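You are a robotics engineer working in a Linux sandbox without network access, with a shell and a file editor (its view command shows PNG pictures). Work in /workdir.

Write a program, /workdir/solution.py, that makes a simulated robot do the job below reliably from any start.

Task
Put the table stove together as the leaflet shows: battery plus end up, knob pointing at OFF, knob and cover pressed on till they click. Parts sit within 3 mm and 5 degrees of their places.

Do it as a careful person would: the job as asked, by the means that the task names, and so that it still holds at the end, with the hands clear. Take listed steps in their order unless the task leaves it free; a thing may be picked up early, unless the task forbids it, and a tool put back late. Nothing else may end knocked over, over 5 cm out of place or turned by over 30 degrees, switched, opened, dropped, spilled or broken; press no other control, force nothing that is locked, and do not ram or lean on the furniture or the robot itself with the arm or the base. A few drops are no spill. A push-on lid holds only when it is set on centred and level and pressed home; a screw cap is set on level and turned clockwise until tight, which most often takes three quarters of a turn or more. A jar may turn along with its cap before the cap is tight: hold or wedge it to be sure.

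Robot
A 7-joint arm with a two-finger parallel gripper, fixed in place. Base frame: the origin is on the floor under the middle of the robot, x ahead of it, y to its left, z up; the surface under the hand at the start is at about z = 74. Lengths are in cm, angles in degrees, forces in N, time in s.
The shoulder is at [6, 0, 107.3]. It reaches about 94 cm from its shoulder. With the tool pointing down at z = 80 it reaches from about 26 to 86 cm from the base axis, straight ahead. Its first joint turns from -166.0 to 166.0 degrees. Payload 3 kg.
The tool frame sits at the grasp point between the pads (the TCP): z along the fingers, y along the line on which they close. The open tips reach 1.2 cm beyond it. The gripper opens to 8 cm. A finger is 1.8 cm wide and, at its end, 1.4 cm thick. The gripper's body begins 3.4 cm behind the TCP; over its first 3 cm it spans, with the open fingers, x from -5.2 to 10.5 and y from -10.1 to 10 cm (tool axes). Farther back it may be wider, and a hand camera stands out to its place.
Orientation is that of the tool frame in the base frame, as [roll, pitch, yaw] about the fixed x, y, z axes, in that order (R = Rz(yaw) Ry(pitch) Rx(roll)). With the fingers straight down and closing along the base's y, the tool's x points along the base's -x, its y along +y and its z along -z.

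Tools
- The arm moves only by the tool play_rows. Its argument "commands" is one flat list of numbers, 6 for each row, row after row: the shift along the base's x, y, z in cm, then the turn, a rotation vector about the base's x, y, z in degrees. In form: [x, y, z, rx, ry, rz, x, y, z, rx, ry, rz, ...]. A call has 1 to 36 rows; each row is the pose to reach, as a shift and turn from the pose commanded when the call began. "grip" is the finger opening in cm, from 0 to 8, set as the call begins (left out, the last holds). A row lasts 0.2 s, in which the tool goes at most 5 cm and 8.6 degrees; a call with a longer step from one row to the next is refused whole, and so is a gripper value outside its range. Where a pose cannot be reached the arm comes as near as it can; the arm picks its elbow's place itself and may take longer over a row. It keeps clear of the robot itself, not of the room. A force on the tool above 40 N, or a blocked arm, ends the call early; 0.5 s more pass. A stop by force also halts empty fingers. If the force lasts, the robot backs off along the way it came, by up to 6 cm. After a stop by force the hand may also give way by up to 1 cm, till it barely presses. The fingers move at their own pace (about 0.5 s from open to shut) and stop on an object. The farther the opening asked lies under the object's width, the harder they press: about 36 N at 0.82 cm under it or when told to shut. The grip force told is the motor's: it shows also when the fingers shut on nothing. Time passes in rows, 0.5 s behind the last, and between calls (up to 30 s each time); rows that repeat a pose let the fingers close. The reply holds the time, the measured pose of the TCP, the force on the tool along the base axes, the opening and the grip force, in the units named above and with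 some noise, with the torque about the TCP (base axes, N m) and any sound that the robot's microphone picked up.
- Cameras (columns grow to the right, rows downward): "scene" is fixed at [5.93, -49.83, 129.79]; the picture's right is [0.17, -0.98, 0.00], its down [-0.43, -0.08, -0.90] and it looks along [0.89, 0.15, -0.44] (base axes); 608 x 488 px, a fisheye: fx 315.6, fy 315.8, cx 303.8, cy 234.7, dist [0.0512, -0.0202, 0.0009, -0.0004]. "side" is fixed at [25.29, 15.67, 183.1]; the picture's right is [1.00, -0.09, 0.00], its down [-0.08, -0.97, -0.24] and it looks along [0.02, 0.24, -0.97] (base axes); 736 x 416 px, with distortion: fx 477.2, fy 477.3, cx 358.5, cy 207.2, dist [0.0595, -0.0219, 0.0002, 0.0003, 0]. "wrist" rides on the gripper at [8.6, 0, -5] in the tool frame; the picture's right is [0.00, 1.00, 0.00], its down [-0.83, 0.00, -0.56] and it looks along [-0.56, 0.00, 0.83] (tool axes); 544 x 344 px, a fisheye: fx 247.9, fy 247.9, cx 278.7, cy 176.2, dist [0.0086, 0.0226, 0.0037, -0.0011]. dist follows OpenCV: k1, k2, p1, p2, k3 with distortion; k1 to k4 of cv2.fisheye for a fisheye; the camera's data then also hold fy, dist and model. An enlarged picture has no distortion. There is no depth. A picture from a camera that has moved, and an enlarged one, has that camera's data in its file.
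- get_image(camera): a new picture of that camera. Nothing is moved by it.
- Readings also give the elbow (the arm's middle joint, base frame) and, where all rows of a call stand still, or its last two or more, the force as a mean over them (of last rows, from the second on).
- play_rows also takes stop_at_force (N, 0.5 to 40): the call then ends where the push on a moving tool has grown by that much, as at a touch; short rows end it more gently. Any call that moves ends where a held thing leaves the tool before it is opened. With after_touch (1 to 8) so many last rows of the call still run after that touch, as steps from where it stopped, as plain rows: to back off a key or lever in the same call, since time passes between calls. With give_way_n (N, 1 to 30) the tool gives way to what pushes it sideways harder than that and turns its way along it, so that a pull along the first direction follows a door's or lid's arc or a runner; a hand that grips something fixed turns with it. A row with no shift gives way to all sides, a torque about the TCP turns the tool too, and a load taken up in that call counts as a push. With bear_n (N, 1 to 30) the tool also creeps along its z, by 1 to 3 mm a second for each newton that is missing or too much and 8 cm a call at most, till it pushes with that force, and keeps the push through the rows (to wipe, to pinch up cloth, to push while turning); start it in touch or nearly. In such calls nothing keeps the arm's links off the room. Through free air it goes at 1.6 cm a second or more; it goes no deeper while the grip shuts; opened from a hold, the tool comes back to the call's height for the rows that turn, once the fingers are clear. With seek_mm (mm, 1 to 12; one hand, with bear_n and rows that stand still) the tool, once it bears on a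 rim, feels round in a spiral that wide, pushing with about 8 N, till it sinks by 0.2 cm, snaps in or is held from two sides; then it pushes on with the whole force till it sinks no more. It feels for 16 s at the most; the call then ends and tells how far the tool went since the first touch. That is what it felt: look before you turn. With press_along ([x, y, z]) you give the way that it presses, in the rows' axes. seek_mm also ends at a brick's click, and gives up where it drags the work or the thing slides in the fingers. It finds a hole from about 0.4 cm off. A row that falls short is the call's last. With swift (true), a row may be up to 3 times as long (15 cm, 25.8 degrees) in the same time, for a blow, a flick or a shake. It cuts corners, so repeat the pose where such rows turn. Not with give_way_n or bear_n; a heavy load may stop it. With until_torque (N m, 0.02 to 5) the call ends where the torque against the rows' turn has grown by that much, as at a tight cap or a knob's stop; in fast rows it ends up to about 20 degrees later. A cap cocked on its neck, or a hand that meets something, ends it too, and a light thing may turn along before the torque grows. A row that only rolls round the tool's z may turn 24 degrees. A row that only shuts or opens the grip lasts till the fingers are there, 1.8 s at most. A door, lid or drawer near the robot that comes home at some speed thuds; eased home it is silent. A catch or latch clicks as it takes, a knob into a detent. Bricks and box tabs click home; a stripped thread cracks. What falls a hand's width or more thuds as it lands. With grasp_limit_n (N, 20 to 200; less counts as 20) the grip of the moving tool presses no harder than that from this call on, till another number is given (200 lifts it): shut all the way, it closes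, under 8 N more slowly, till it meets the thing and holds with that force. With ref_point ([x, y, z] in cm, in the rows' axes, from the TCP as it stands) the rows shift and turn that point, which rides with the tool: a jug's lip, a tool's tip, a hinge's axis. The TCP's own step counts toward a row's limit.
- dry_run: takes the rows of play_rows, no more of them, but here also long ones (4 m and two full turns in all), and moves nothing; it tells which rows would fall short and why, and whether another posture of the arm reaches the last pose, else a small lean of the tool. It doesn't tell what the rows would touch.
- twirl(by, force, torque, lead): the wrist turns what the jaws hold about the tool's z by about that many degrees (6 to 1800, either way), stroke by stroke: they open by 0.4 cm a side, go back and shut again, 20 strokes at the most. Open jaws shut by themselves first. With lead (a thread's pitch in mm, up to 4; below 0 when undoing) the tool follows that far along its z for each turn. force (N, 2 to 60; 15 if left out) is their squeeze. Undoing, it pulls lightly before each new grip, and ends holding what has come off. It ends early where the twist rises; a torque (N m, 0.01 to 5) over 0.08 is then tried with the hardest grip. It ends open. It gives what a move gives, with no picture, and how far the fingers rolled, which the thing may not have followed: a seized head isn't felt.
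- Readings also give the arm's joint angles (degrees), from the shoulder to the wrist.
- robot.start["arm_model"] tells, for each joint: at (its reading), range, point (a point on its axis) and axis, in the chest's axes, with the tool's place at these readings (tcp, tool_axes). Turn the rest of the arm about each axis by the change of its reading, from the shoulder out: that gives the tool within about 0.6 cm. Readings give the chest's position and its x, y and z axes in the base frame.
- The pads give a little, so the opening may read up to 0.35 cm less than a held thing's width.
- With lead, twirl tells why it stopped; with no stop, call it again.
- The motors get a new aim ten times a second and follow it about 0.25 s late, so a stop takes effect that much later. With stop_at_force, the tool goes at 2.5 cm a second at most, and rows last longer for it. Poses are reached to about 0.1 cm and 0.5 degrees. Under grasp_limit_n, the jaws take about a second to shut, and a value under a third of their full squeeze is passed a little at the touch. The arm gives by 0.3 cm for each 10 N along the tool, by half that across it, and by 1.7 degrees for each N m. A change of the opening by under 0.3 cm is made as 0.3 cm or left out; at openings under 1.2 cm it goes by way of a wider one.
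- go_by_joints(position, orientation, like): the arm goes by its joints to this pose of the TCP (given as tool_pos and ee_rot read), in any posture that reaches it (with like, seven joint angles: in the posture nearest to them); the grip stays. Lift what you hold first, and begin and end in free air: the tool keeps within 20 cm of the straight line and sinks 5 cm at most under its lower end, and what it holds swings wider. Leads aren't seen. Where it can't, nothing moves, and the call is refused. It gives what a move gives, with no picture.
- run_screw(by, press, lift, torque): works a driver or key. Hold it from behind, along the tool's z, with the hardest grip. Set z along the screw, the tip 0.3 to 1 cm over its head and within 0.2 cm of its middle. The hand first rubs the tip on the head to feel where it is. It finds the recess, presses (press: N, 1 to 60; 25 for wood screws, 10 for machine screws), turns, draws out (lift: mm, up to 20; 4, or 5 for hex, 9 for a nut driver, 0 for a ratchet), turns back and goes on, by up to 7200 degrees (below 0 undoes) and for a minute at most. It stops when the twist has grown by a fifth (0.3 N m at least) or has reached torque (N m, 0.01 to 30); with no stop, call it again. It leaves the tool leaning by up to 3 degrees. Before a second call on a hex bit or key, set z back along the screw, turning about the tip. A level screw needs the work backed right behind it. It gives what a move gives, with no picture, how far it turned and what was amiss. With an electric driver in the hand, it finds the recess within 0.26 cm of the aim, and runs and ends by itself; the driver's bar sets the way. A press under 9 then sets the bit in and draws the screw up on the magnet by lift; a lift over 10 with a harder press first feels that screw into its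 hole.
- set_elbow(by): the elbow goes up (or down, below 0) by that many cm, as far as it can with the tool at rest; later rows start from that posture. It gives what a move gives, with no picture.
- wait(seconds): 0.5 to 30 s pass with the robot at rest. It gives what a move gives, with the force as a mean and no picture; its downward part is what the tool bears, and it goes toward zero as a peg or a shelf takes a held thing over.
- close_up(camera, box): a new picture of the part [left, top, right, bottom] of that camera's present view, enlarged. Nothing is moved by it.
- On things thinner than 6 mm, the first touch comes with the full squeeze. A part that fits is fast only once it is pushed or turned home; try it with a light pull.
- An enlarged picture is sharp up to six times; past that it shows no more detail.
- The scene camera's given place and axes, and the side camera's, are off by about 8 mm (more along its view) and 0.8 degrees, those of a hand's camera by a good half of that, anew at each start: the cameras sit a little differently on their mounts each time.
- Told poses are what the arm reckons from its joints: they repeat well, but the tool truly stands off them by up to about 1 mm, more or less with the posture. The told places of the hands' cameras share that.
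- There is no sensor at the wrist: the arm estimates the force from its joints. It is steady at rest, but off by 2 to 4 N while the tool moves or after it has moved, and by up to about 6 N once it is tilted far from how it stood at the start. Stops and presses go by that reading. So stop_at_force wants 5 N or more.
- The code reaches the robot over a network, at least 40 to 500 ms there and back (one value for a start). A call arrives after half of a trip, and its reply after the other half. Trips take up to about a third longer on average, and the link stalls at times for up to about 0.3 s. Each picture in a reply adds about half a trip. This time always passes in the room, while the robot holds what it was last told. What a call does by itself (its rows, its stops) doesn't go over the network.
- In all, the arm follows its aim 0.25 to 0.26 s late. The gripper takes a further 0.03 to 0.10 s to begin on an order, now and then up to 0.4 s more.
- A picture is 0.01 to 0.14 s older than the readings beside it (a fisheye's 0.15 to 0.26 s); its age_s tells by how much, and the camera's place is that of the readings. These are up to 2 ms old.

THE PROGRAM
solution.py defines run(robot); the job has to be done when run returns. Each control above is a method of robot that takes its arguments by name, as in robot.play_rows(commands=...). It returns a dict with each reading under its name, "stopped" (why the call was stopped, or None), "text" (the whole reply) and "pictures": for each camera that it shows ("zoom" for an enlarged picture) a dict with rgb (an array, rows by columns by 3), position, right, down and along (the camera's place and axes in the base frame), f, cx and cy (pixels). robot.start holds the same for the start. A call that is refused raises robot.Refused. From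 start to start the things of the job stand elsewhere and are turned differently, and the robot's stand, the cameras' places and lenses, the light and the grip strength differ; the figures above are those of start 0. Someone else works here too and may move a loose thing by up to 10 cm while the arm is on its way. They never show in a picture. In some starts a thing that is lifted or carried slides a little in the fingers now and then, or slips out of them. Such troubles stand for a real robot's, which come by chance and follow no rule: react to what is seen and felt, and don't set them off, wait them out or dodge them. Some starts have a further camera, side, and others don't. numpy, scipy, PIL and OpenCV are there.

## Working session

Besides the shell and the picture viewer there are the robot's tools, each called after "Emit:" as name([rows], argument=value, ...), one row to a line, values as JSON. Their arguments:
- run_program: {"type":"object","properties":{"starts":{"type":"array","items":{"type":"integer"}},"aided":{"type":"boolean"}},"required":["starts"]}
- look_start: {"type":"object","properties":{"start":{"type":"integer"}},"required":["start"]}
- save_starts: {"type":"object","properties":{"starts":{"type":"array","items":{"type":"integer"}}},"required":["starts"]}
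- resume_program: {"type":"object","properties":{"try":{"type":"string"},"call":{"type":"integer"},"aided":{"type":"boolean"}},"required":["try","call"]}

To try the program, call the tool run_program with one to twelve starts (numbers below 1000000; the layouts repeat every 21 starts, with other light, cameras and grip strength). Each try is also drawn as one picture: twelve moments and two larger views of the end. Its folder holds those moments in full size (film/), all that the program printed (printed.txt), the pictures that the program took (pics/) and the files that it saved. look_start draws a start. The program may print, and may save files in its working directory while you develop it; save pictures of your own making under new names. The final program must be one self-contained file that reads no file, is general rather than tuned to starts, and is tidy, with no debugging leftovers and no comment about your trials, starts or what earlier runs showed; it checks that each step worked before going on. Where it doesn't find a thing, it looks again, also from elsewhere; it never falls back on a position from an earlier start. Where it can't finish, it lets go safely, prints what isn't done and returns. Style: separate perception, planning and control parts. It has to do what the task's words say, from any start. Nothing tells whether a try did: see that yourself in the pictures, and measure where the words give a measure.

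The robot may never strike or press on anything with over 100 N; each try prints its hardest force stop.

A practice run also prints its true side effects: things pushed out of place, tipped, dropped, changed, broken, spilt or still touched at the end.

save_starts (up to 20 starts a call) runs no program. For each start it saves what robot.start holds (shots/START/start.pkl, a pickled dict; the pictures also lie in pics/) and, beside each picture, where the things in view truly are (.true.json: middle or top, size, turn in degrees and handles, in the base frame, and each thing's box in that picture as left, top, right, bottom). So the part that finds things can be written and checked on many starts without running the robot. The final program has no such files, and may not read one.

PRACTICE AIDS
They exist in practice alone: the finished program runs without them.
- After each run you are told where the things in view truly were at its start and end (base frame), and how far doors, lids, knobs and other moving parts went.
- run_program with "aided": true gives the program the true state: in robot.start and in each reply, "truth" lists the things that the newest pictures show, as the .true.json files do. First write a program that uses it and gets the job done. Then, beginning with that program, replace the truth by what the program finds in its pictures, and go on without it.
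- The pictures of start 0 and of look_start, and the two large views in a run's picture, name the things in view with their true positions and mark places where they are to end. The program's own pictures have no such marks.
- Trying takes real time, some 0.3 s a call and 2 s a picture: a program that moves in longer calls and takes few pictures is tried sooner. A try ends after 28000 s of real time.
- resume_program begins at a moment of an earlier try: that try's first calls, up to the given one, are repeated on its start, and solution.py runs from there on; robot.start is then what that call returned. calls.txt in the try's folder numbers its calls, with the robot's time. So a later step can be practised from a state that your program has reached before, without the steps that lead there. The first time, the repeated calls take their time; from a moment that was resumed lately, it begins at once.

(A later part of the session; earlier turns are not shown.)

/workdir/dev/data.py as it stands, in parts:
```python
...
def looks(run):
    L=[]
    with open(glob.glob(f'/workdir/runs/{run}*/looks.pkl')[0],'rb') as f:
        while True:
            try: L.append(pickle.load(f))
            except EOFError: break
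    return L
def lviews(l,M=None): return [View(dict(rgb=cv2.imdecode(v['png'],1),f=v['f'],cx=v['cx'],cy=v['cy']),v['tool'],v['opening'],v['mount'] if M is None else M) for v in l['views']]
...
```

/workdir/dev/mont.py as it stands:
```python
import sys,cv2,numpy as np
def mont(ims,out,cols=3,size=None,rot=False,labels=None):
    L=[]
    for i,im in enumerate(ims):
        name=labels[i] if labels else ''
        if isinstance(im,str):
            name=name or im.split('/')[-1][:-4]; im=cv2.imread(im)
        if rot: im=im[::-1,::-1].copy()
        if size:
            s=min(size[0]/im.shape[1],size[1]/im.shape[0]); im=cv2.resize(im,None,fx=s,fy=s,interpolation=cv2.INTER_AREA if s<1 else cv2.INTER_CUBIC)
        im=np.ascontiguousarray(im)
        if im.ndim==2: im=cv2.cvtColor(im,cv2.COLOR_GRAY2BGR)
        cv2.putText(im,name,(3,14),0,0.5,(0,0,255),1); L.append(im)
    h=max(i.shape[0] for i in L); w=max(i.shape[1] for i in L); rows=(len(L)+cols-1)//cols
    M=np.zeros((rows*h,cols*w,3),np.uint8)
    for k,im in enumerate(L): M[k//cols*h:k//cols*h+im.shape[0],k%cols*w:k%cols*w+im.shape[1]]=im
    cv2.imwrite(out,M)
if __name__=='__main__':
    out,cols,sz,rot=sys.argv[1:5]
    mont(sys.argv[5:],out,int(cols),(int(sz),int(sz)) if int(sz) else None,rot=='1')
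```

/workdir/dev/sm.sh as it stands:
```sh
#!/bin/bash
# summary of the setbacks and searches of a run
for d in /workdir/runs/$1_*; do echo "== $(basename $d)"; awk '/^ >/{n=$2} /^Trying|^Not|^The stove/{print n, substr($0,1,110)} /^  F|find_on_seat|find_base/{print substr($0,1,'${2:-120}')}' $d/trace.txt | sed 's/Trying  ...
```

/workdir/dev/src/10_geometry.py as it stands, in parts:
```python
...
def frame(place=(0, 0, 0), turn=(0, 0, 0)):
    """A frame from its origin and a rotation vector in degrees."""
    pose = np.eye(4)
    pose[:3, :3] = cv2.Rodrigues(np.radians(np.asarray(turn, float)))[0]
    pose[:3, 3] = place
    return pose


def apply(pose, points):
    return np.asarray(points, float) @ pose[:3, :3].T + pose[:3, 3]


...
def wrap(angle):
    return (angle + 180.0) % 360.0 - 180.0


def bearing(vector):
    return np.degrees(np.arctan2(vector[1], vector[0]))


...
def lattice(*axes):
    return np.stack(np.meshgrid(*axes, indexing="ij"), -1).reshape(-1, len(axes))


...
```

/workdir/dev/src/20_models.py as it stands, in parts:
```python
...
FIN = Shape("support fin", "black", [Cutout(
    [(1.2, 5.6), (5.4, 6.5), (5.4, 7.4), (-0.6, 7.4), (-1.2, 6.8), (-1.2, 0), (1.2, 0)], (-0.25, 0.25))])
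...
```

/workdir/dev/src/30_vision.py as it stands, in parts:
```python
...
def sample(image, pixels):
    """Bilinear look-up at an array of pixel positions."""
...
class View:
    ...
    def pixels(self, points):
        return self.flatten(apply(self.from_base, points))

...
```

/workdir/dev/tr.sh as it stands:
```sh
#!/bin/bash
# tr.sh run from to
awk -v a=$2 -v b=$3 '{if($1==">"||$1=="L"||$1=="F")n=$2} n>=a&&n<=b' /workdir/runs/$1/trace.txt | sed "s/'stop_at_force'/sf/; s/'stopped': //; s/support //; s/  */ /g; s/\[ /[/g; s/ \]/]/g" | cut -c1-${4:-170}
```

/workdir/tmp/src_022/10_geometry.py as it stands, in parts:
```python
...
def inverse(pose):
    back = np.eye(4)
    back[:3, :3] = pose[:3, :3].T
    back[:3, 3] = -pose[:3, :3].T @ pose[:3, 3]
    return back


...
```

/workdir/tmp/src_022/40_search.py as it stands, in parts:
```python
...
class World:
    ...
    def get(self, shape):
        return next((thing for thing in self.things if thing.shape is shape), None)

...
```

Emit:
run_program(starts=[1,4,6,7,8,9], aided=true)

```text
start 1: the program ran to its end; ended at 945 s after 529 calls; force stops 0; side effects: none; picture: runs/023_start1/film.png
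truly, at the start (base frame, cm): table stove middle [48.5, 54.1, 77.5], turned -46.0 degrees; igniter middle [70.2, 49.9, 76.2], turned 173.0 degrees; flame probe middle [73.6, 17.7, 76.4], turned 160.0 degrees; burner head middle [40.2, 37.6, 76.3], turned 137.0 degrees; flame ring middle [16.0, 85.2, 74.7], turned -103.0 degrees; centre cap middle [51.1, 28.5, 75.2], turned 14.0 degrees; drip pan middle [25.4, 73.8, 75.0], turned -126.0 degrees; support fin middle [68.3, 41.5, 78.7], turned 44.0 degrees; support fin middle [71.8, 37.9, 78.7], turned 44.0 degrees; support fin middle [75.2, 34.3, 78.7], turned 44.0 degrees; support fin middle [78.7, 30.7, 78.7], turned 44.0 degrees; battery middle [8.1, 65.5, 77.1], turned -64.0 degrees; battery cover middle [64.7, 13.3, 75.4], turned 84.0 degrees; stove knob middle [54.1, 23.3, 75.4], turned -61.0 degrees
truly, at the end (base frame, cm): table stove middle [48.5, 54.1, 77.5], turned -46.0 degrees; igniter middle [46.3, 59.2, 81.6], turned 97.0 degrees; flame probe middle [48.7, 56.7, 81.8], turned 128.0 degrees; burner head middle [45.2, 55.7, 81.7], turned 136.0 degrees; flame ring middle [45.2, 55.7, 83.4], turned 76.0 degrees; centre cap middle [45.2, 55.8, 84.1], turned 27.0 degrees; drip pan middle [45.2, 55.7, 80.0], turned -172.0 degrees; support fin middle [52.7, 55.5, 82.7], turned 0.0 degrees; support fin middle [45.2, 63.2, 82.7], turned 89.0 degrees; support fin middle [37.7, 55.7, 82.7], turned 179.0 degrees; support fin middle [45.0, 48.2, 82.7], turned -91.0 degrees; battery middle [59.6, 49.2, 78.3], turned -75.0 degrees; battery cover middle [59.5, 49.2, 80.5], turned 143.0 degrees; stove knob middle [51.2, 41.1, 80.6], turned -46.0 degrees; parts stand middle [71.5, 34.2, 75.2], turned -46.0 degrees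; leaflet middle [66.9, 76.8, 87.3], turned -38.0 degrees
The stove is put together.
real 935s cpu 91s

start 4: the program ran to its end; ended at 595 s after 359 calls; force stops 0; side effects: none; picture: runs/023_start4/film.png
truly, at the start (base frame, cm): table stove middle [38.5, 36.9, 77.5], turned -45.0 degrees; igniter middle [47.7, 4.9, 76.2], turned -174.0 degrees; flame probe middle [64.5, 5.7, 76.4], turned 19.0 degrees; burner head middle [15.0, 41.5, 76.3], turned 121.0 degrees; flame ring middle [7.2, 53.0, 74.7], turned 117.0 degrees; centre cap middle [70.9, 10.1, 75.2], turned -60.0 degrees; drip pan middle [20.5, 63.5, 75.0], turned 25.0 degrees; support fin middle [56.0, 27.3, 78.7], turned 45.0 degrees; support fin middle [59.5, 23.7, 78.7], turned 45.0 degrees; support fin middle [63.0, 20.1, 78.7], turned 45.0 degrees; support fin middle [66.5, 16.6, 78.7], turned 45.0 degrees; battery middle [-0.2, 63.5, 77.1], turned 108.0 degrees; battery cover middle [55.1, 2.2, 75.4], turned 162.0 degrees; stove knob middle [48.4, 11.4, 75.4], turned -167.0 degrees; parts stand middle [59.3, 20.0, 75.2], turned -45.0 degrees
truly, at the end (base frame, cm): table stove middle [38.5, 36.9, 77.5], turned -45.0 degrees; igniter middle [36.1, 42.0, 81.6], turned -129.0 degrees; flame probe middle [38.6, 39.5, 81.8], turned 120.0 degrees; burner head middle [35.0, 38.4, 81.7], turned 32.0 degrees; flame ring middle [35.0, 38.4, 83.4], turned 87.0 degrees; centre cap middle [35.0, 38.5, 84.0], turned -91.0 degrees; drip pan middle [35.1, 38.5, 80.0], turned -36.0 degrees; support fin middle [42.5, 38.5, 82.7], turned 1.0 degrees; support fin middle [64.2, 29.4, 78.3], turned -135.0 degrees; support fin middle [63.0, 20.1, 78.7], turned 45.0 degrees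; support fin middle [66.5, 16.6, 78.7], turned 45.0 degrees; battery middle [-0.2, 63.5, 77.1], turned 108.0 degrees; battery cover middle [55.1, 2.2, 75.4], turned 162.0 degrees; stove knob middle [48.4, 11.4, 75.4], turned -167.0 degrees; parts stand middle [59.3, 20.0, 75.2], turned -45.0 degrees; leaflet middle [55.6, 66.0, 87.3], turned -28.0 degrees
Not finished: the support fin slipped out of the fingers. Not fitted: support fin, support fin, support fin, battery, battery cover, knob.
real 613s cpu 75s

start 6: the program ran to its end; ended at 1478 s after 707 calls; force stops 0; side effects: none; picture: runs/023_start6/film.png
truly, at the start (base frame, cm): table stove middle [41.6, 42.7, 77.5], turned -47.0 degrees; igniter middle [42.3, 19.3, 76.2], turned -123.0 degrees; flame probe middle [70.1, 9.9, 76.4], turned 58.0 degrees; burner head middle [22.9, 56.3, 76.3], turned 2.0 degrees; flame ring middle [12.0, 63.0, 74.7], turned -118.0 degrees; centre cap middle [65.0, 41.4, 75.2], turned -50.0 degrees; drip pan middle [29.7, 71.1, 75.0], turned -38.0 degrees; support fin middle [61.7, 31.3, 78.7], turned 45.0 degrees; support fin middle [65.2, 27.7, 78.7], turned 45.0 degrees; support fin middle [68.7, 24.2, 78.7], turned 45.0 degrees; support fin middle [72.3, 20.6, 78.7], turned 45.0 degrees; battery middle [10.0, 75.4, 77.1], turned 107.0 degrees; battery cover middle [58.6, 3.7, 75.4], turned 136.0 degrees; stove knob middle [51.3, 13.9, 75.4], turned 145.0 degrees
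truly, at the end (base frame, cm): table stove middle [41.5, 42.7, 77.5], turned -48.0 degrees; igniter middle [39.4, 47.9, 81.6], turned -111.0 degrees; flame probe middle [41.8, 45.3, 81.8], turned 10.0 degrees; burner head middle [38.1, 44.4, 81.7], turned -106.0 degrees; flame ring middle [38.0, 44.4, 83.4], turned -153.0 degrees; centre cap middle [38.1, 44.4, 84.0], turned -23.0 degrees; drip pan middle [38.1, 44.4, 80.0], turned -100.0 degrees; support fin middle [45.7, 44.1, 82.7], turned -3.0 degrees; support fin middle [38.4, 51.9, 82.7], turned 87.0 degrees; support fin middle [30.7, 44.7, 82.7], turned 176.0 degrees; support fin middle [37.8, 37.2, 82.6], turned -93.0 degrees; battery middle [52.3, 37.4, 78.3], turned 94.0 degrees; battery cover middle [52.3, 37.4, 80.5], turned -167.0 degrees; stove knob middle [43.8, 29.6, 80.6], turned -51.0 degrees; parts stand middle [65.1, 24.1, 75.2], turned -45.0 degrees; leaflet middle [70.3, 58.4, 87.3], turned -54.0 degrees
The stove is put together.
real 1384s cpu 147s

start 7: the program ran to its end; ended at 1160 s after 630 calls; force stops 0; side effects: none; picture: runs/023_start7/film.png
truly, at the start (base frame, cm): table stove middle [47.8, -0.6, 77.5], turned -3.0 degrees; igniter middle [37.9, -41.6, 76.2], turned -152.0 degrees; flame probe middle [39.7, -32.1, 76.4], turned -164.0 degrees; burner head middle [40.3, 44.1, 76.3], turned 111.0 degrees; flame ring middle [49.9, 42.2, 74.7], turned -53.0 degrees; centre cap middle [55.7, -41.2, 75.2], turned -48.0 degrees; drip pan middle [56.6, 27.3, 75.0], turned -101.0 degrees; support fin middle [56.3, -18.2, 78.7], turned 1.0 degrees; support fin middle [56.4, -23.1, 78.7], turned 1.0 degrees; support fin middle [56.5, -28.1, 78.7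], turned 1.0 degrees; support fin middle [56.6, -33.1, 78.7], turned 1.0 degrees; battery middle [34.8, 16.5, 77.1], turned -30.0 degrees; battery cover middle [31.4, -27.3, 75.4], turned 138.0 degrees; stove knob middle [41.3, -18.8, 75.4], turned 87.0 degrees
truly, at the end (base frame, cm): table stove middle [47.8, -0.6, 77.5], turned -3.0 degrees; igniter middle [42.6, 1.7, 81.6], turned -140.0 degrees; flame probe middle [46.1, 1.5, 81.8], turned -107.0 degrees; burner head middle [44.3, -1.7, 81.7], turned 107.0 degrees; flame ring middle [44.3, -1.6, 83.4], turned -117.0 degrees; centre cap middle [44.3, -1.6, 84.0], turned -96.0 degrees; drip pan middle [44.3, -1.7, 80.0], turned -75.0 degrees; support fin middle [49.8, 3.3, 82.7], turned 42.0 degrees; support fin middle [39.2, 3.8, 82.7], turned 131.0 degrees; support fin middle [38.9, -6.4, 82.7], turned -138.0 degrees; support fin middle [49.2, -7.3, 82.7], turned -48.0 degrees; battery middle [59.3, 3.2, 78.3], turned -34.0 degrees; battery cover middle [59.2, 3.3, 80.5], turned -165.0 degrees; stove knob middle [58.6, -8.3, 80.6], turned -4.0 degrees; parts stand middle [53.8, -25.7, 75.2], turned -89.0 degrees; leaflet middle [80.9, 6.4, 87.3], turned -87.0 degrees
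The stove is put together.
real 1191s cpu 152s

start 8: the program ran to its end; ended at 1483 s after 685 calls; force stops 0; side effects: none; picture: runs/023_start8/film.png
truly, at the start (base frame, cm): table stove middle [53.0, 8.3, 77.5], turned -93.0 degrees; igniter middle [63.7, -19.6, 76.2], turned 63.0 degrees; flame probe middle [33.6, -29.5, 76.4], turned -97.0 degrees; burner head middle [47.0, 52.8, 76.3], turned -61.0 degrees; flame ring middle [59.2, 39.8, 74.7], turned 94.0 degrees; centre cap middle [41.3, -10.3, 75.2], turned 179.0 degrees; drip pan middle [44.6, 36.4, 75.0], turned 99.0 degrees; support fin middle [55.7, -11.5, 78.7], turned 0.0 degrees; support fin middle [55.7, -16.5, 78.7], turned 0.0 degrees; support fin middle [55.7, -21.5, 78.7], turned 0.0 degrees; support fin middle [55.7, -26.5, 78.7], turned 0.0 degrees; battery middle [64.6, 31.4, 77.1], turned -86.0 degrees; battery cover middle [39.1, -25.7, 75.4], turned 12.0 degrees; stove knob middle [33.9, -18.2, 75.4], turned 29.0 degrees; parts stand middle [53.0, -19.0, 75.2], turned -90.0 degrees; leaflet middle [81.0, 5.0, 87.3], turned -80.0 degrees
truly, at the end (base frame, cm): table stove middle [44.6, 10.4, 77.5], turned -92.0 degrees; igniter middle [46.8, 15.6, 81.6], turned 102.0 degrees; flame probe middle [46.7, 12.1, 81.8], turned 37.0 degrees; burner head middle [43.5, 14.0, 81.7], turned -142.0 degrees; flame ring middle [43.4, 13.9, 83.4], turned 46.0 degrees; centre cap middle [43.5, 14.0, 84.0], turned -94.0 degrees; drip pan middle [43.5, 14.0, 80.0], turned 23.0 degrees; support fin middle [48.5, 8.4, 82.7], turned -47.0 degrees; support fin middle [49.0, 19.0, 82.7], turned 45.0 degrees; support fin middle [38.4, 19.4, 82.7], turned 132.0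 degrees; support fin middle [37.9, 8.9, 82.7], turned -137.0 degrees; battery middle [48.7, -1.0, 78.3], turned -58.0 degrees; battery cover middle [48.7, -1.0, 80.5], turned 70.0 degrees; stove knob middle [37.1, -0.5, 80.6], turned -93.0 degrees; parts stand middle [53.0, -19.0, 75.2], turned -90.0 degrees
The stove is put together.
real 1517s cpu 191s

start 9: the program ran to its end; ended at 1645 s after 754 calls; force stops 0; side effects: none; picture: runs/023_start9/film.png
truly, at the start (base frame, cm): table stove middle [30.0, 42.7, 77.5], turned -44.0 degrees; igniter middle [45.4, 24.0, 76.2], turned -27.0 degrees; flame probe middle [55.2, 33.2, 77.4], turned -46.0 degrees; burner head middle [21.1, 66.4, 76.3], turned 66.0 degrees; flame ring middle [2.3, 53.6, 74.7], turned 85.0 degrees; centre cap middle [51.4, 8.2, 75.2], turned -118.0 degrees; drip pan middle [14.1, 78.4, 75.0], turned 38.0 degrees; support fin middle [53.2, 35.4, 78.7], turned 47.0 degrees; support fin middle [56.9, 32.0, 78.7], turned 47.0 degrees; support fin middle [60.6, 28.6, 78.7], turned 47.0 degrees; support fin middle [64.2, 25.2, 78.7], turned 47.0 degrees; battery middle [-2.2, 64.5, 77.1], turned 88.0 degrees; battery cover middle [49.0, 15.2, 75.4], turned 39.0 degrees; stove knob middle [39.8, 18.1, 75.4], turned 151.0 degrees; leaflet middle [53.7, 66.4, 87.3], turned -50.0 degrees
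truly, at the end (base frame, cm): table stove middle [30.0, 42.7, 77.5], turned -44.0 degrees; igniter middle [27.7, 47.9, 81.6], turned 17.0 degrees; flame probe middle [30.2, 45.3, 81.8], turned -106.0 degrees; burner head middle [26.6, 44.2, 81.7], turned 23.0 degrees; flame ring middle [26.6, 44.2, 83.4], turned 57.0 degrees; centre cap middle [26.6, 44.2, 84.1], turned -30.0 degrees; drip pan middle [26.6, 44.3, 80.0], turned -18.0 degrees; support fin middle [34.1, 44.3, 82.7], turned 1.0 degrees; support fin middle [26.5, 51.7, 82.7], turned 91.0 degrees; support fin middle [19.1, 44.1, 82.7], turned -179.0 degrees; support fin middle [26.7, 36.7, 82.7], turned -89.0 degrees; battery middle [41.2, 38.2, 78.3], turned 59.0 degrees; battery cover middle [41.2, 38.2, 80.5], turned 84.0 degrees; stove knob middle [33.1, 29.8, 80.6], turned -44.0 degrees; parts stand middle [57.0, 28.4, 75.2], turned -43.0 degrees; leaflet middle [53.7, 66.4, 87.3], turned -50.0 degrees
The stove is put together.
real 1491s cpu 177s
```

```bash
cd /workdir/dev; ./sm.sh 023 110 | sed 's/  */ /g'; ls ../runs/023_start1/film
```

```text
== 023_start1
 L 249 find_on_seat centre cap 0.60 [ 0. 0. -0.09] [0.8 3.3 0.1] err [ 0.03 -0.06 -0.07] yaw 27.0 tilt 0
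 L 249 find_on_seat centre cap 0.63 [-0.05 0.03 -0.03] [-0.7 -1.5 -0.1] err [ 0.04 -0.03 -0.05] yaw 27.0 til
396 the battery is not where it was.
 F 409 battery 1s 0.76 [16.2 65.3 77.2] 0; 0.74 [16.2 65.2 77.1] 0; 0.70 [16.2 65.2 77.2] 0; 0.67 [16.2 65.2 
 F 416 battery 1s 0.73 [16.1 65.2 77. ] 0; 0.62 [16.2 65.2 77.1] 0; 0.62 [16.2 65.2 77.1] 0; 0.62 [16.2 65.2 
 L 493 find_on_seat battery cover 0.83 [-0.01 0.03 -0.01] [0.1 0.1 0. ] err [ 0.16 -0.14 -0.03] yaw 143.0 ti
 L 493 find_on_seat battery cover 0.83 [-0. 0. 0.] [-0. -0. 0.1] err [ 0.16 -0.14 -0.03] yaw 143.0 tilt 
525 The stove is put together.
== 023_start4
84 the flame probe slipped out of the fingers.
 F 93 flame probe 1s 0.64 [53.8 19.7 77.4] 0; 0.56 [53.8 19.7 77.4] 0; 0.19 [54.2 18.5 77.1] 3; 0.18 [54.1 18
 F 99 flame probe 4s 0.60 [53.9 19.6 77.4] 0; 0.55 [53.9 19.6 77.4] 0; 0.54 [53.9 19.6 77.4] 0; 0.54 [53.9 19
357 the arm did not get through (stopped in row 2: the force on the tool changed by as much as was a
358 Not finished: the support fin slipped out of the fingers. Not fitted: support fin, support fin, support fin, b
== 023_start6
 L 272 find_on_seat centre cap 0.72 [ 0.09 0. -0.57] [0.5 0.1 0.1] err [-0.1 0.09 0.05] yaw -22.0 tilt 
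 L 272 find_on_seat centre cap 0.74 [-0.01 0. -0.01] [-0.1 -0.3 0.2] err [-0.1 0.09 0.06] yaw -22.0 ti
444 the support fin slipped out of the fingers.
 F 453 support fin 25s 0.53 [66.5 16.4 76.2] 93; 0.52 [66.4 16.3 75.2] 90; 0.48 [66.1 15.8 75.1] 88; 0.48 [66
 F 459 support fin 9s 0.56 [66.4 16.4 75.2] 82; 0.56 [66.4 16.3 75.6] 96; 0.55 [66.4 16.3 75.3] 90; 0.52 [66.
495 the support fin did not find its seat.
 L 528 find_on_seat support fin 0.65 [ 0.01 0. -0.04] [-0.3 4.1 -0.2] err [ 0.03 0.08 -0.02] yaw -92.0 t
 L 528 find_on_seat support fin 0.64 [-0.04 -0.09 -0.04] [ 0.6 0.2 -0. ] err [0.07 0.14 0.01] yaw -92.0 tilt
569 the battery is not where it was.
 F 580 battery 1s 0.75 [18.4 74.6 77.2] 0; 0.72 [18.5 74.6 77.1] 0; 0.69 [18.4 74.6 77.2] 0; 0.64 [18.4 74.6 
 F 588 battery 1s 0.72 [18.4 74.6 77.1] 0; 0.68 [18.4 74.6 77.2] 0; 0.65 [18.4 74.6 77.1] 0; 0.65 [18.4 74.6 
 L 669 find_on_seat battery cover 0.86 [ 0.05 0.01 -0.03] [0.1 0. 0. ] err [0.08 0.07 0.08] yaw -167.0 tilt
 L 669 find_on_seat battery cover 0.86 [ 0.01 0. -0. ] [-0.1 0.1 0.1] err [0.07 0.07 0.08] yaw -167.0 t
703 The stove is put together.
== 023_start7
 L 372 find_on_seat support fin 0.47 [-0.52 -0.01 1.09] [-2.3 4. -0.9] err [ 0.09 -0.13 -1.24] yaw -138.0 
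 L 372 find_on_seat support fin 0.46 [ 0.04 -0.07 0.01] [0.5 0.3 0.3] err [ 0.06 -0.16 -1.26] yaw -138.0 til
545 the knob is not where it was.
 F 556 knob 7s 0.73 [ 32.9 -18.3 75.4] 0; 0.64 [ 32.9 -18.3 75.5] 0; 0.48 [ 33. -18.3 75.3] 135; 0.45 [ 3
 F 563 knob 19s 0.62 [ 32.9 -18.3 75.4] 0; 0.56 [ 32.9 -18.3 75.5] 1; 0.55 [ 32.9 -18.3 75.5] 1; 0.55 [ 32
561 there is no clear way.
 F 572 knob 7s 0.76 [ 33. -18.3 75.4] 0; 0.65 [ 33. -18.3 75.5] 1; 0.54 [ 32.9 -18.4 75.4] 180; 0.50 [ 3
 F 580 knob 14s 0.57 [ 33. -18.3 75.4] 0; 0.45 [ 33. -18.3 75.4] 1; 0.45 [ 33. -18.3 75.4] 1; 0.44 [ 33
623 The stove is put together.
== 023_start8
48 the stove is not where it was.
 L 58 find_base stove 0.81 [ 0. 0. -0.02] [-0. 0. 0.1] err [0.03 0.01 0.04] yaw -92.0 tilt 0 0.0
320 the support fin did not find its seat.
342 the support fin did not find its seat.
363 the support fin did not find its seat.
384 the support fin did not find its seat.
403 the support fin slipped out of the fingers.
 L 412 find_on_seat support fin 0.04 [-0.31 -0.02 1.78] [-7.6 7.5 5.9] err [ 2.86 0. -0.07] yaw 94.0 ti
 L 412 find_on_seat support fin 0.04 [-0. -0.03 -0.02] [ 0.3 -0.1 -0. ] err [ 2.88 -0.01 -0.05] yaw 94.0 ti
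 F 419 support fin 49s 0.49 [46.5 19.5 79.8] 92; 0.45 [45.1 19.4 79.3] 89; 0.42 [44.9 19.4 79.3] 90; 0.41 [46
 F 428 support fin 8s 0.52 [46.6 19.3 81.1] 92; 0.52 [46.7 19.3 81. ] 91; 0.36 [47. 19.6 80. ] 98; 0.33 [46.
 F 458 support fin 3s 0.93 [47.4 43.3 74.2] 90; 0.83 [47.4 43.3 74.3] 90; 0.83 [47.4 43.3 74.3] 90; 0.63 [47.
 F 464 support fin 1s 0.89 [47.3 43.3 74.3] 90; 0.79 [47.3 43.3 74.3] 90; 0.79 [47.3 43.3 74.3] 90; 0.79 [47.
 L 649 find_on_seat battery cover 0.75 [-0.03 -0. 0.04] [0.3 0.3 0. ] err [-0.03 -0.07 -0.01] yaw 70.0 til
 L 649 find_on_seat battery cover 0.77 [-0.03 0.02 -0. ] [-0.7 -0.8 1.4] err [-0.02 -0.06 -0.02] yaw 70.0 
681 The stove is put together.
== 023_start9
 F 40 flame probe 4s 0.46 [55.2 33.2 77.4] 0; 0.43 [55.2 33.2 77.5] 1; 0.43 [55.2 33.2 77.5] 1; 0.29 [55.8 33
 F 48 flame probe 1s 0.75 [55.2 33.2 77.4] 0; 0.68 [55.2 33.2 77.4] 0; 0.68 [55.2 33.2 77.4] 0; 0.68 [55.2 33
 F 56 igniter 14s 0.45 [45.4 24.1 76.3] 0; 0.42 [45.4 24.1 76.4] 0; 0.27 [31.4 27.6 78.2] 160; 0.21 [45.8 37.
 F 63 igniter 4s 0.56 [45.4 24. 76.2] 0; 0.50 [45.4 24. 76.3] 0; 0.50 [45.4 24. 76.3] 0; 0.50 [45.4 24. 7
 L 104 find_on_seat igniter 0.62 [-0.01 0.01 0.02] [-0. 0.1 -0. ] err [-0.03 0. -0.07] yaw 17.0 tilt 0
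 L 104 find_on_seat igniter 0.61 [-0. 0. 0.] [-0. -0. -0.1] err [-0.03 0. -0.07] yaw 17.0 tilt 0 0.1
251 the centre cap is not where it was.
 F 264 centre cap 1s 0.74 [56.8 12. 75.2] 180; 0.66 [56.8 12. 75.2] 179; 0.64 [56.3 11.9 75.1] 0; 0.64 [56.
 F 270 centre cap 2s 0.66 [56.7 12. 75.2] 180; 0.56 [56.7 12. 75.2] 180; 0.56 [56.7 12. 75.2] 180; 0.55 [5
 F 301 centre cap 2s 0.50 [63.1 1.4 75. ] 59; 0.49 [62.9 1. 75.2] 91; 0.48 [63.4 1.2 75.1] 53; 0.47 [63.4
 F 312 centre cap 1s 0.69 [62.8 1. 75.2] 90; 0.61 [62.8 1. 75.2] 90; 0.59 [62.8 1. 75.2] 90; 0.18 [63.1
332 the arm did not get through (it fell short).
336 the arm did not get through (it fell short).
340 the arm did not get through (it fell short).
359 the centre cap did not find its seat.
376 the centre cap did not find its seat.
393 the centre cap did not find its seat.
414 the centre cap did not find its seat.
432 the centre cap did not find its seat.
 F 451 centre cap 1s 0.87 [11.2 62.4 75.2] 0; 0.80 [11.1 62.4 75.2] 2; 0.58 [11.2 62.3 75.3] 159; 0.57 [11.2 
 F 458 centre cap 2s 0.84 [11.2 62.4 75.2] 0; 0.76 [11.2 62.4 75.2] 0; 0.76 [11.2 62.4 75.2] 0; 0.76 [11.2 62
 L 718 find_on_seat battery cover 0.70 [ 0.01 -0.01 0.02] [ 0.6 -0.5 0.1] err [ 0.09 -0.1 -0.01] yaw 84.0 
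 L 718 find_on_seat battery cover 0.69 [-0.01 -0.04 -0.05] [ 0.7 -0.4 0.6] err [ 0.11 -0.11 0.03] yaw 84.0 
750 The stove is put together.
00_0s.png
01_23s.png
02_87s.png
03_122s.png
04_175s.png
05_220s.png
06_294s.png
07_380s.png
08_475s.png
09_600s.png
10_782s.png
11_945s.png
```

View /workdir/runs/023_start1/film.png

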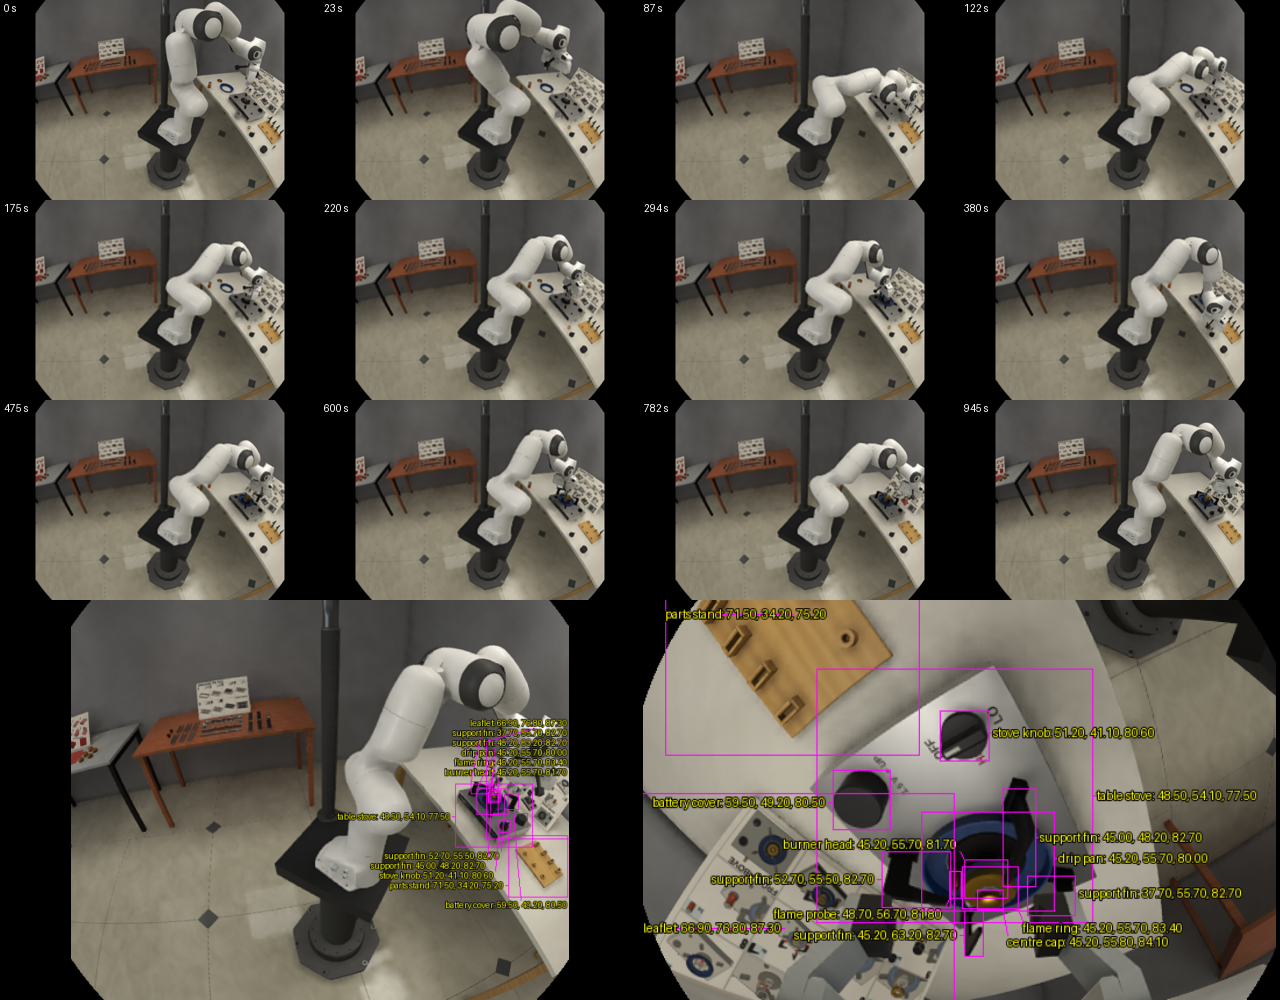

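```bash
cd /workdir/dev; ./tr.sh 023_start4 346 360; echo; ./tr.sh 023_start8 296 343 150 | grep -v "fit_stove"
```

```text
 L 349 look_at fin 0.60 [0.08 -0.08 0.] [0. -0. -0.1] err [-0.02 -0.05 -0.01] yaw 45.0 tilt 0 0.0
 > 350 t=583 n=20 {sf: 8} [59.46 23.63 81.76] F [-1.7 0.3 0.1] w 7.99 0.1 
 L 352 look_at fin 0.63 [-0.05 0.02 0.] [0. -0. 0.3] err [0.02 -0.07 -0.01] yaw 45.0 tilt 0 0.0
 > 353 t=586 n=4 {'grip': 0} [59.46 23.63 81.76] F [-1.7 0.2 0.1] w 6.55 36.0 
 > 354 t=588 n=7 [59.5 23.68 83.49] F [-1.9 0.5 -2.2] w 6.55 35.9 
 L 356 look_in_hand fin 0.59 [-0.03 0.02 0.02] [-0.1 -0. -0.1] err [0.05 -0.06 -0.1] yaw 45.0 tilt 0 0.1
 > 357 t=591 n=22 {sf: 10} [60.14 25.34 85.77] F [0.8 3.6 17.7] w 2.52 34.9 {'row 2: FORCE; LINE'}
Trying again: the arm did not get through (stopped in row 2: the force on the tool changed by as much as was asked; the commanded pose now lies on the row's line, as far 
 > 358 t=593 n=7 [59.71 24.88 88.69] F [-1.2 0.1 -1.1] w 0.0 26.1 
Not finished: the fin slipped out of the fingers. Not fitted: support fin, support fin, support fin, battery, battery cover, knob.
 > 359 t=595 n=6 [59.66 24.94 96.93] F [-2. 0.5 -1.] w 0.0 26.3 
real 613s cpu 75s

 L 296 look_at fin 0.74 [-0.18 -0.09 0.] [-0. 0. -6.1] err [0.13 0.03 -0.01] yaw 0.0 tilt 0 0.0
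 > 297 t=605 n=4 {sf: 8} [55.83 -16.53 81.76] F [-1.1 0.2 -0.1] w 7.97 0.1 
 > 298 t=606 n=4 {'grip': 0} [55.82 -16.54 81.76] F [-1.4 0.3 0.] w 6.52 41.2 
 > 299 t=608 n=7 [55.81 -16.49 83.58] F [-1.4 0.4 -1.9] w 6.52 40.8 
 L 301 look_in_hand fin 0.73 [0.07 0. -0.04] [-0.1 -0.6 1.8] err [0. -0.07 0.05] yaw 0.0 tilt 0 0.6
 > 302 t=630 n=22 {sf: 10} [48.96 19.06 89.19] F [0.3 0.9 -1.5] w 6.52 41.8 
 > 303 t=631 n=1 {sf: 10} [48.96 19.06 89.19] F [0.3 0.9 -1.5] w 6.52 41.2 
 L 308 look_in_hand fin 0.70 [0.01 0.01 -0.01] [-0.1 0.1 -0.4] err [0.09 -0.05 -0.03] yaw 39.0 tilt 1 0.1
 > 309 t=637 n=7 {sf: 8} [48.9 19.1 87.74] F [-0.1 -0.1 -0.9] w 6.52 40.7 
 L 314 look_in_hand fin 0.61 [-0.06 -0.01 -0.01] [0.1 -0.6 -0.1] err [0.12 0. 0.03] yaw 38.0 tilt 1 0.6
 > 315 t=642 n=5 {sf: 8} [48.89 19.11 87.72] F [-0.1 0.8 -2.1] w 6.52 40.8 
 > 316 t=644 n=21 {sf: 7} [48.88 19.08 87.32] F [-0.5 1. -0.1] w 6.52 41.4 {'row 6: FORCE; LINE'}
 > 317 t=646 n=20 {sf: 10} [48.86 19.08 87.32] F [-1.1 0.3 0.7] w 6.52 41.9 {'row 4: FORCE; LINE'}
 > 318 t=663 n=4 {'bear_n': 10, 'seek_mm': 3, 'press_along': [0, 0, -1]} [48.52 19.18 87.19] F [-0.9 0.1 7.3] w 6.52 41.1 {'the tool went since the fi
 > 319 t=665 n=19 {sf: 13} [48.53 19.19 87.19] F [-1.8 -0.3 0.2] w 6.52 40.9 {'row 6: FORCE; LINE'}
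 > 320 t=667 n=19 {sf: 16} [48.51 19.11 87.21] F [-0.5 -0.6 0.2] w 6.52 41.1 {'row 6: FORCE; LINE'}
Trying again: the fin did not find its seat.
 > 321 t=669 n=7 [48.49 19.03 91.17] F [-1.2 0.2 0.] w 6.52 41.0 
 L 323 look_in_hand fin 0.64 [0.85 -0.02 -0.13] [0.2 7.1 -0.7] err [0.12 -0.09 0.07] yaw 37.0 tilt 8 7.3
 > 324 t=674 n=6 {sf: 10} [48.9 19.05 94.48] F [-0.3 -0.1 -0.1] w 6.52 40.6 
 L 329 look_in_hand fin 0.64 [0.06 0.01 -0.] [-0.1 0.7 0.] err [0.16 -0.13 0.04] yaw 37.0 tilt 1 0.5
 > 330 t=682 n=18 {sf: 8} [48.89 19.1 87.78] F [0.4 0.5 -1.2] w 6.52 40.8 
 > 331 t=684 n=4 [48.87 19.1 87.69] F [0.4 0.5 -1.2] w 6.52 40.6 
 L 336 look_in_hand fin 0.58 [-0.05 -0.01 -0.01] [0. -0.6 -0.5] err [0.12 -0.07 0.06] yaw 37.0 tilt 1 0.7
 > 337 t=689 n=5 {sf: 8} [48.86 19.1 87.67] F [0.6 1.6 -1.5] w 6.52 40.9 
 > 338 t=691 n=21 {sf: 7} [48.86 19.11 87.24] F [0.5 1. -0.5] w 6.52 41.4 {'row 6: FORCE; LINE'}
 > 339 t=693 n=20 {sf: 10} [48.85 19.11 87.24] F [-0.4 1.7 0.3] w 6.51 41.1 {'row 5: FORCE; LINE'}
 > 340 t=710 n=4 {'bear_n': 10, 'seek_mm': 3, 'press_along': [0, 0, -1]} [48.68 19.35 87.15] F [-3. -0.4 7.9] w 6.51 40.9 {'the tool went since the fi
 > 341 t=712 n=19 {sf: 13} [48.73 19.38 87.14] F [-1.5 0. 0.9] w 6.51 40.9 {'row 5: FORCE; LINE'}
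 > 342 t=714 n=19 {sf: 16} [48.71 19.38 87.13] F [-1.4 0.8 0.7] w 6.51 41.0 {'row 6: FORCE; LINE'}
Trying again: the fin did not find its seat.
 > 343 t=716 n=7 [48.71 19.37 91.11] F [-1. 1. -0.5] w 6.51 40.1 
```

```bash
cd /workdir/runs/023_start8/ov; python /workdir/dev/mont.py /workdir/tmp/m.png 3 520 0 293_0.jpg 296_0.jpg 301_0.jpg 308_0.jpg 314_0.jpg 336_0.jpg 2>&1 || ls | sed -n '80,130p' | tr '\n' ' '
```

```text
(no output)
```

View /workdir/tmp/m.png

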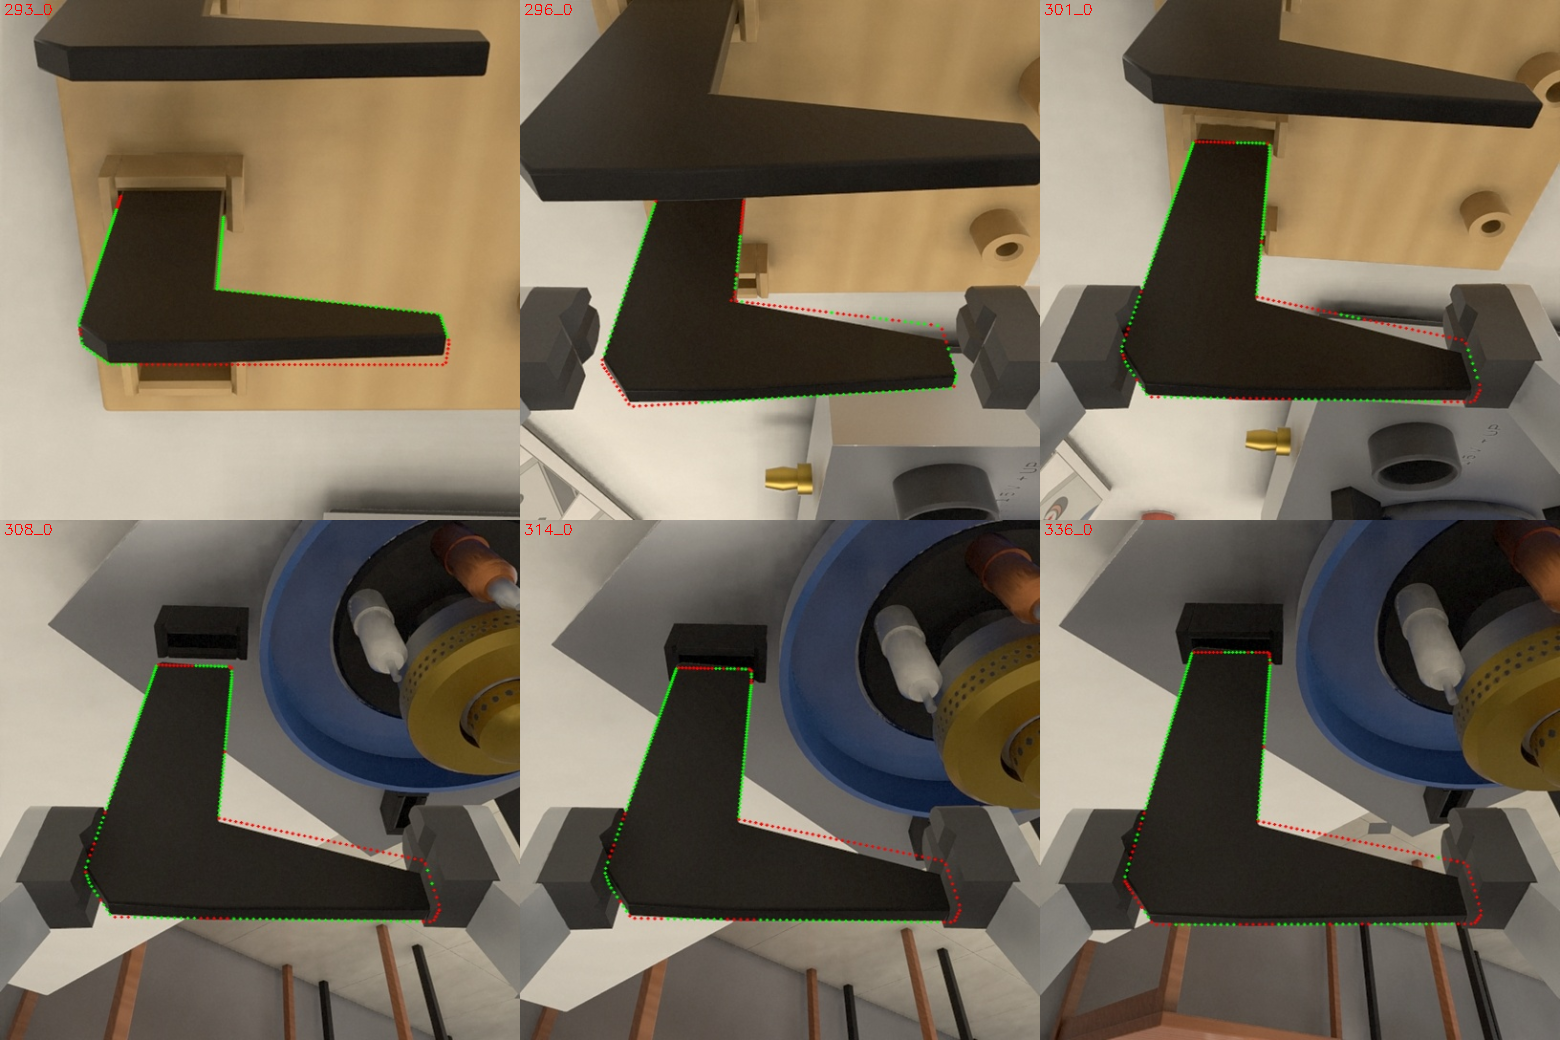

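```bash
cd /workdir/dev; cat > t.py <<'E'
from data import *
from mont import mont
np.set_printoptions(precision=2,suppress=True,linewidth=200)
# rectify the near face of the fin using the true pose
ims=[];lab=[]
for run in ('023_start1','023_start4','023_start6','023_start7','023_start8','023_start9'):
    L=[l for l in looks(run) if l['name']=='support fin' and l.get('who')=='look_at' and l['truth']['tilt']==0]
    l=L[1] if len(L)<8 else L[7]; tr=l['truth']; v=lviews(l)[0]
    yaw=tr['yaw']+180*round(wrap(bearing(l['after'][:3,0])-tr['yaw'])/180)
    P=frame(tr['centre'],Z*yaw)@frame(-FIN.middle); y=.25*np.sign(apply(inverse(P),v.eye)[1])
    xs=np.arange(-1.8,6,.015); zs=np.arange(8,4.5,-.015)
    g=lattice(zs,xs); im=sample(v.bytes,v.pixels(apply(P,np.c_[g[:,1],0*g[:,0]+y,g[:,0]]))).reshape(len(zs),len(xs),3)
    im=np.ascontiguousarray((255*(im[...,::-1]/255)**.5).astype(np.uint8))
    c=FIN.solids[0].corners[:7]; cv2.polylines(im,[np.int32(np.c_[(c[:,0]+1.8)/.015,(8-c[:,2])/.015])],True,(0,0,255),1)
    ims.append(im); lab.append(run)
mont(ims,'/workdir/tmp/m.png',3,None,labels=lab)
E
python t.py
```

```text
(no output)
```

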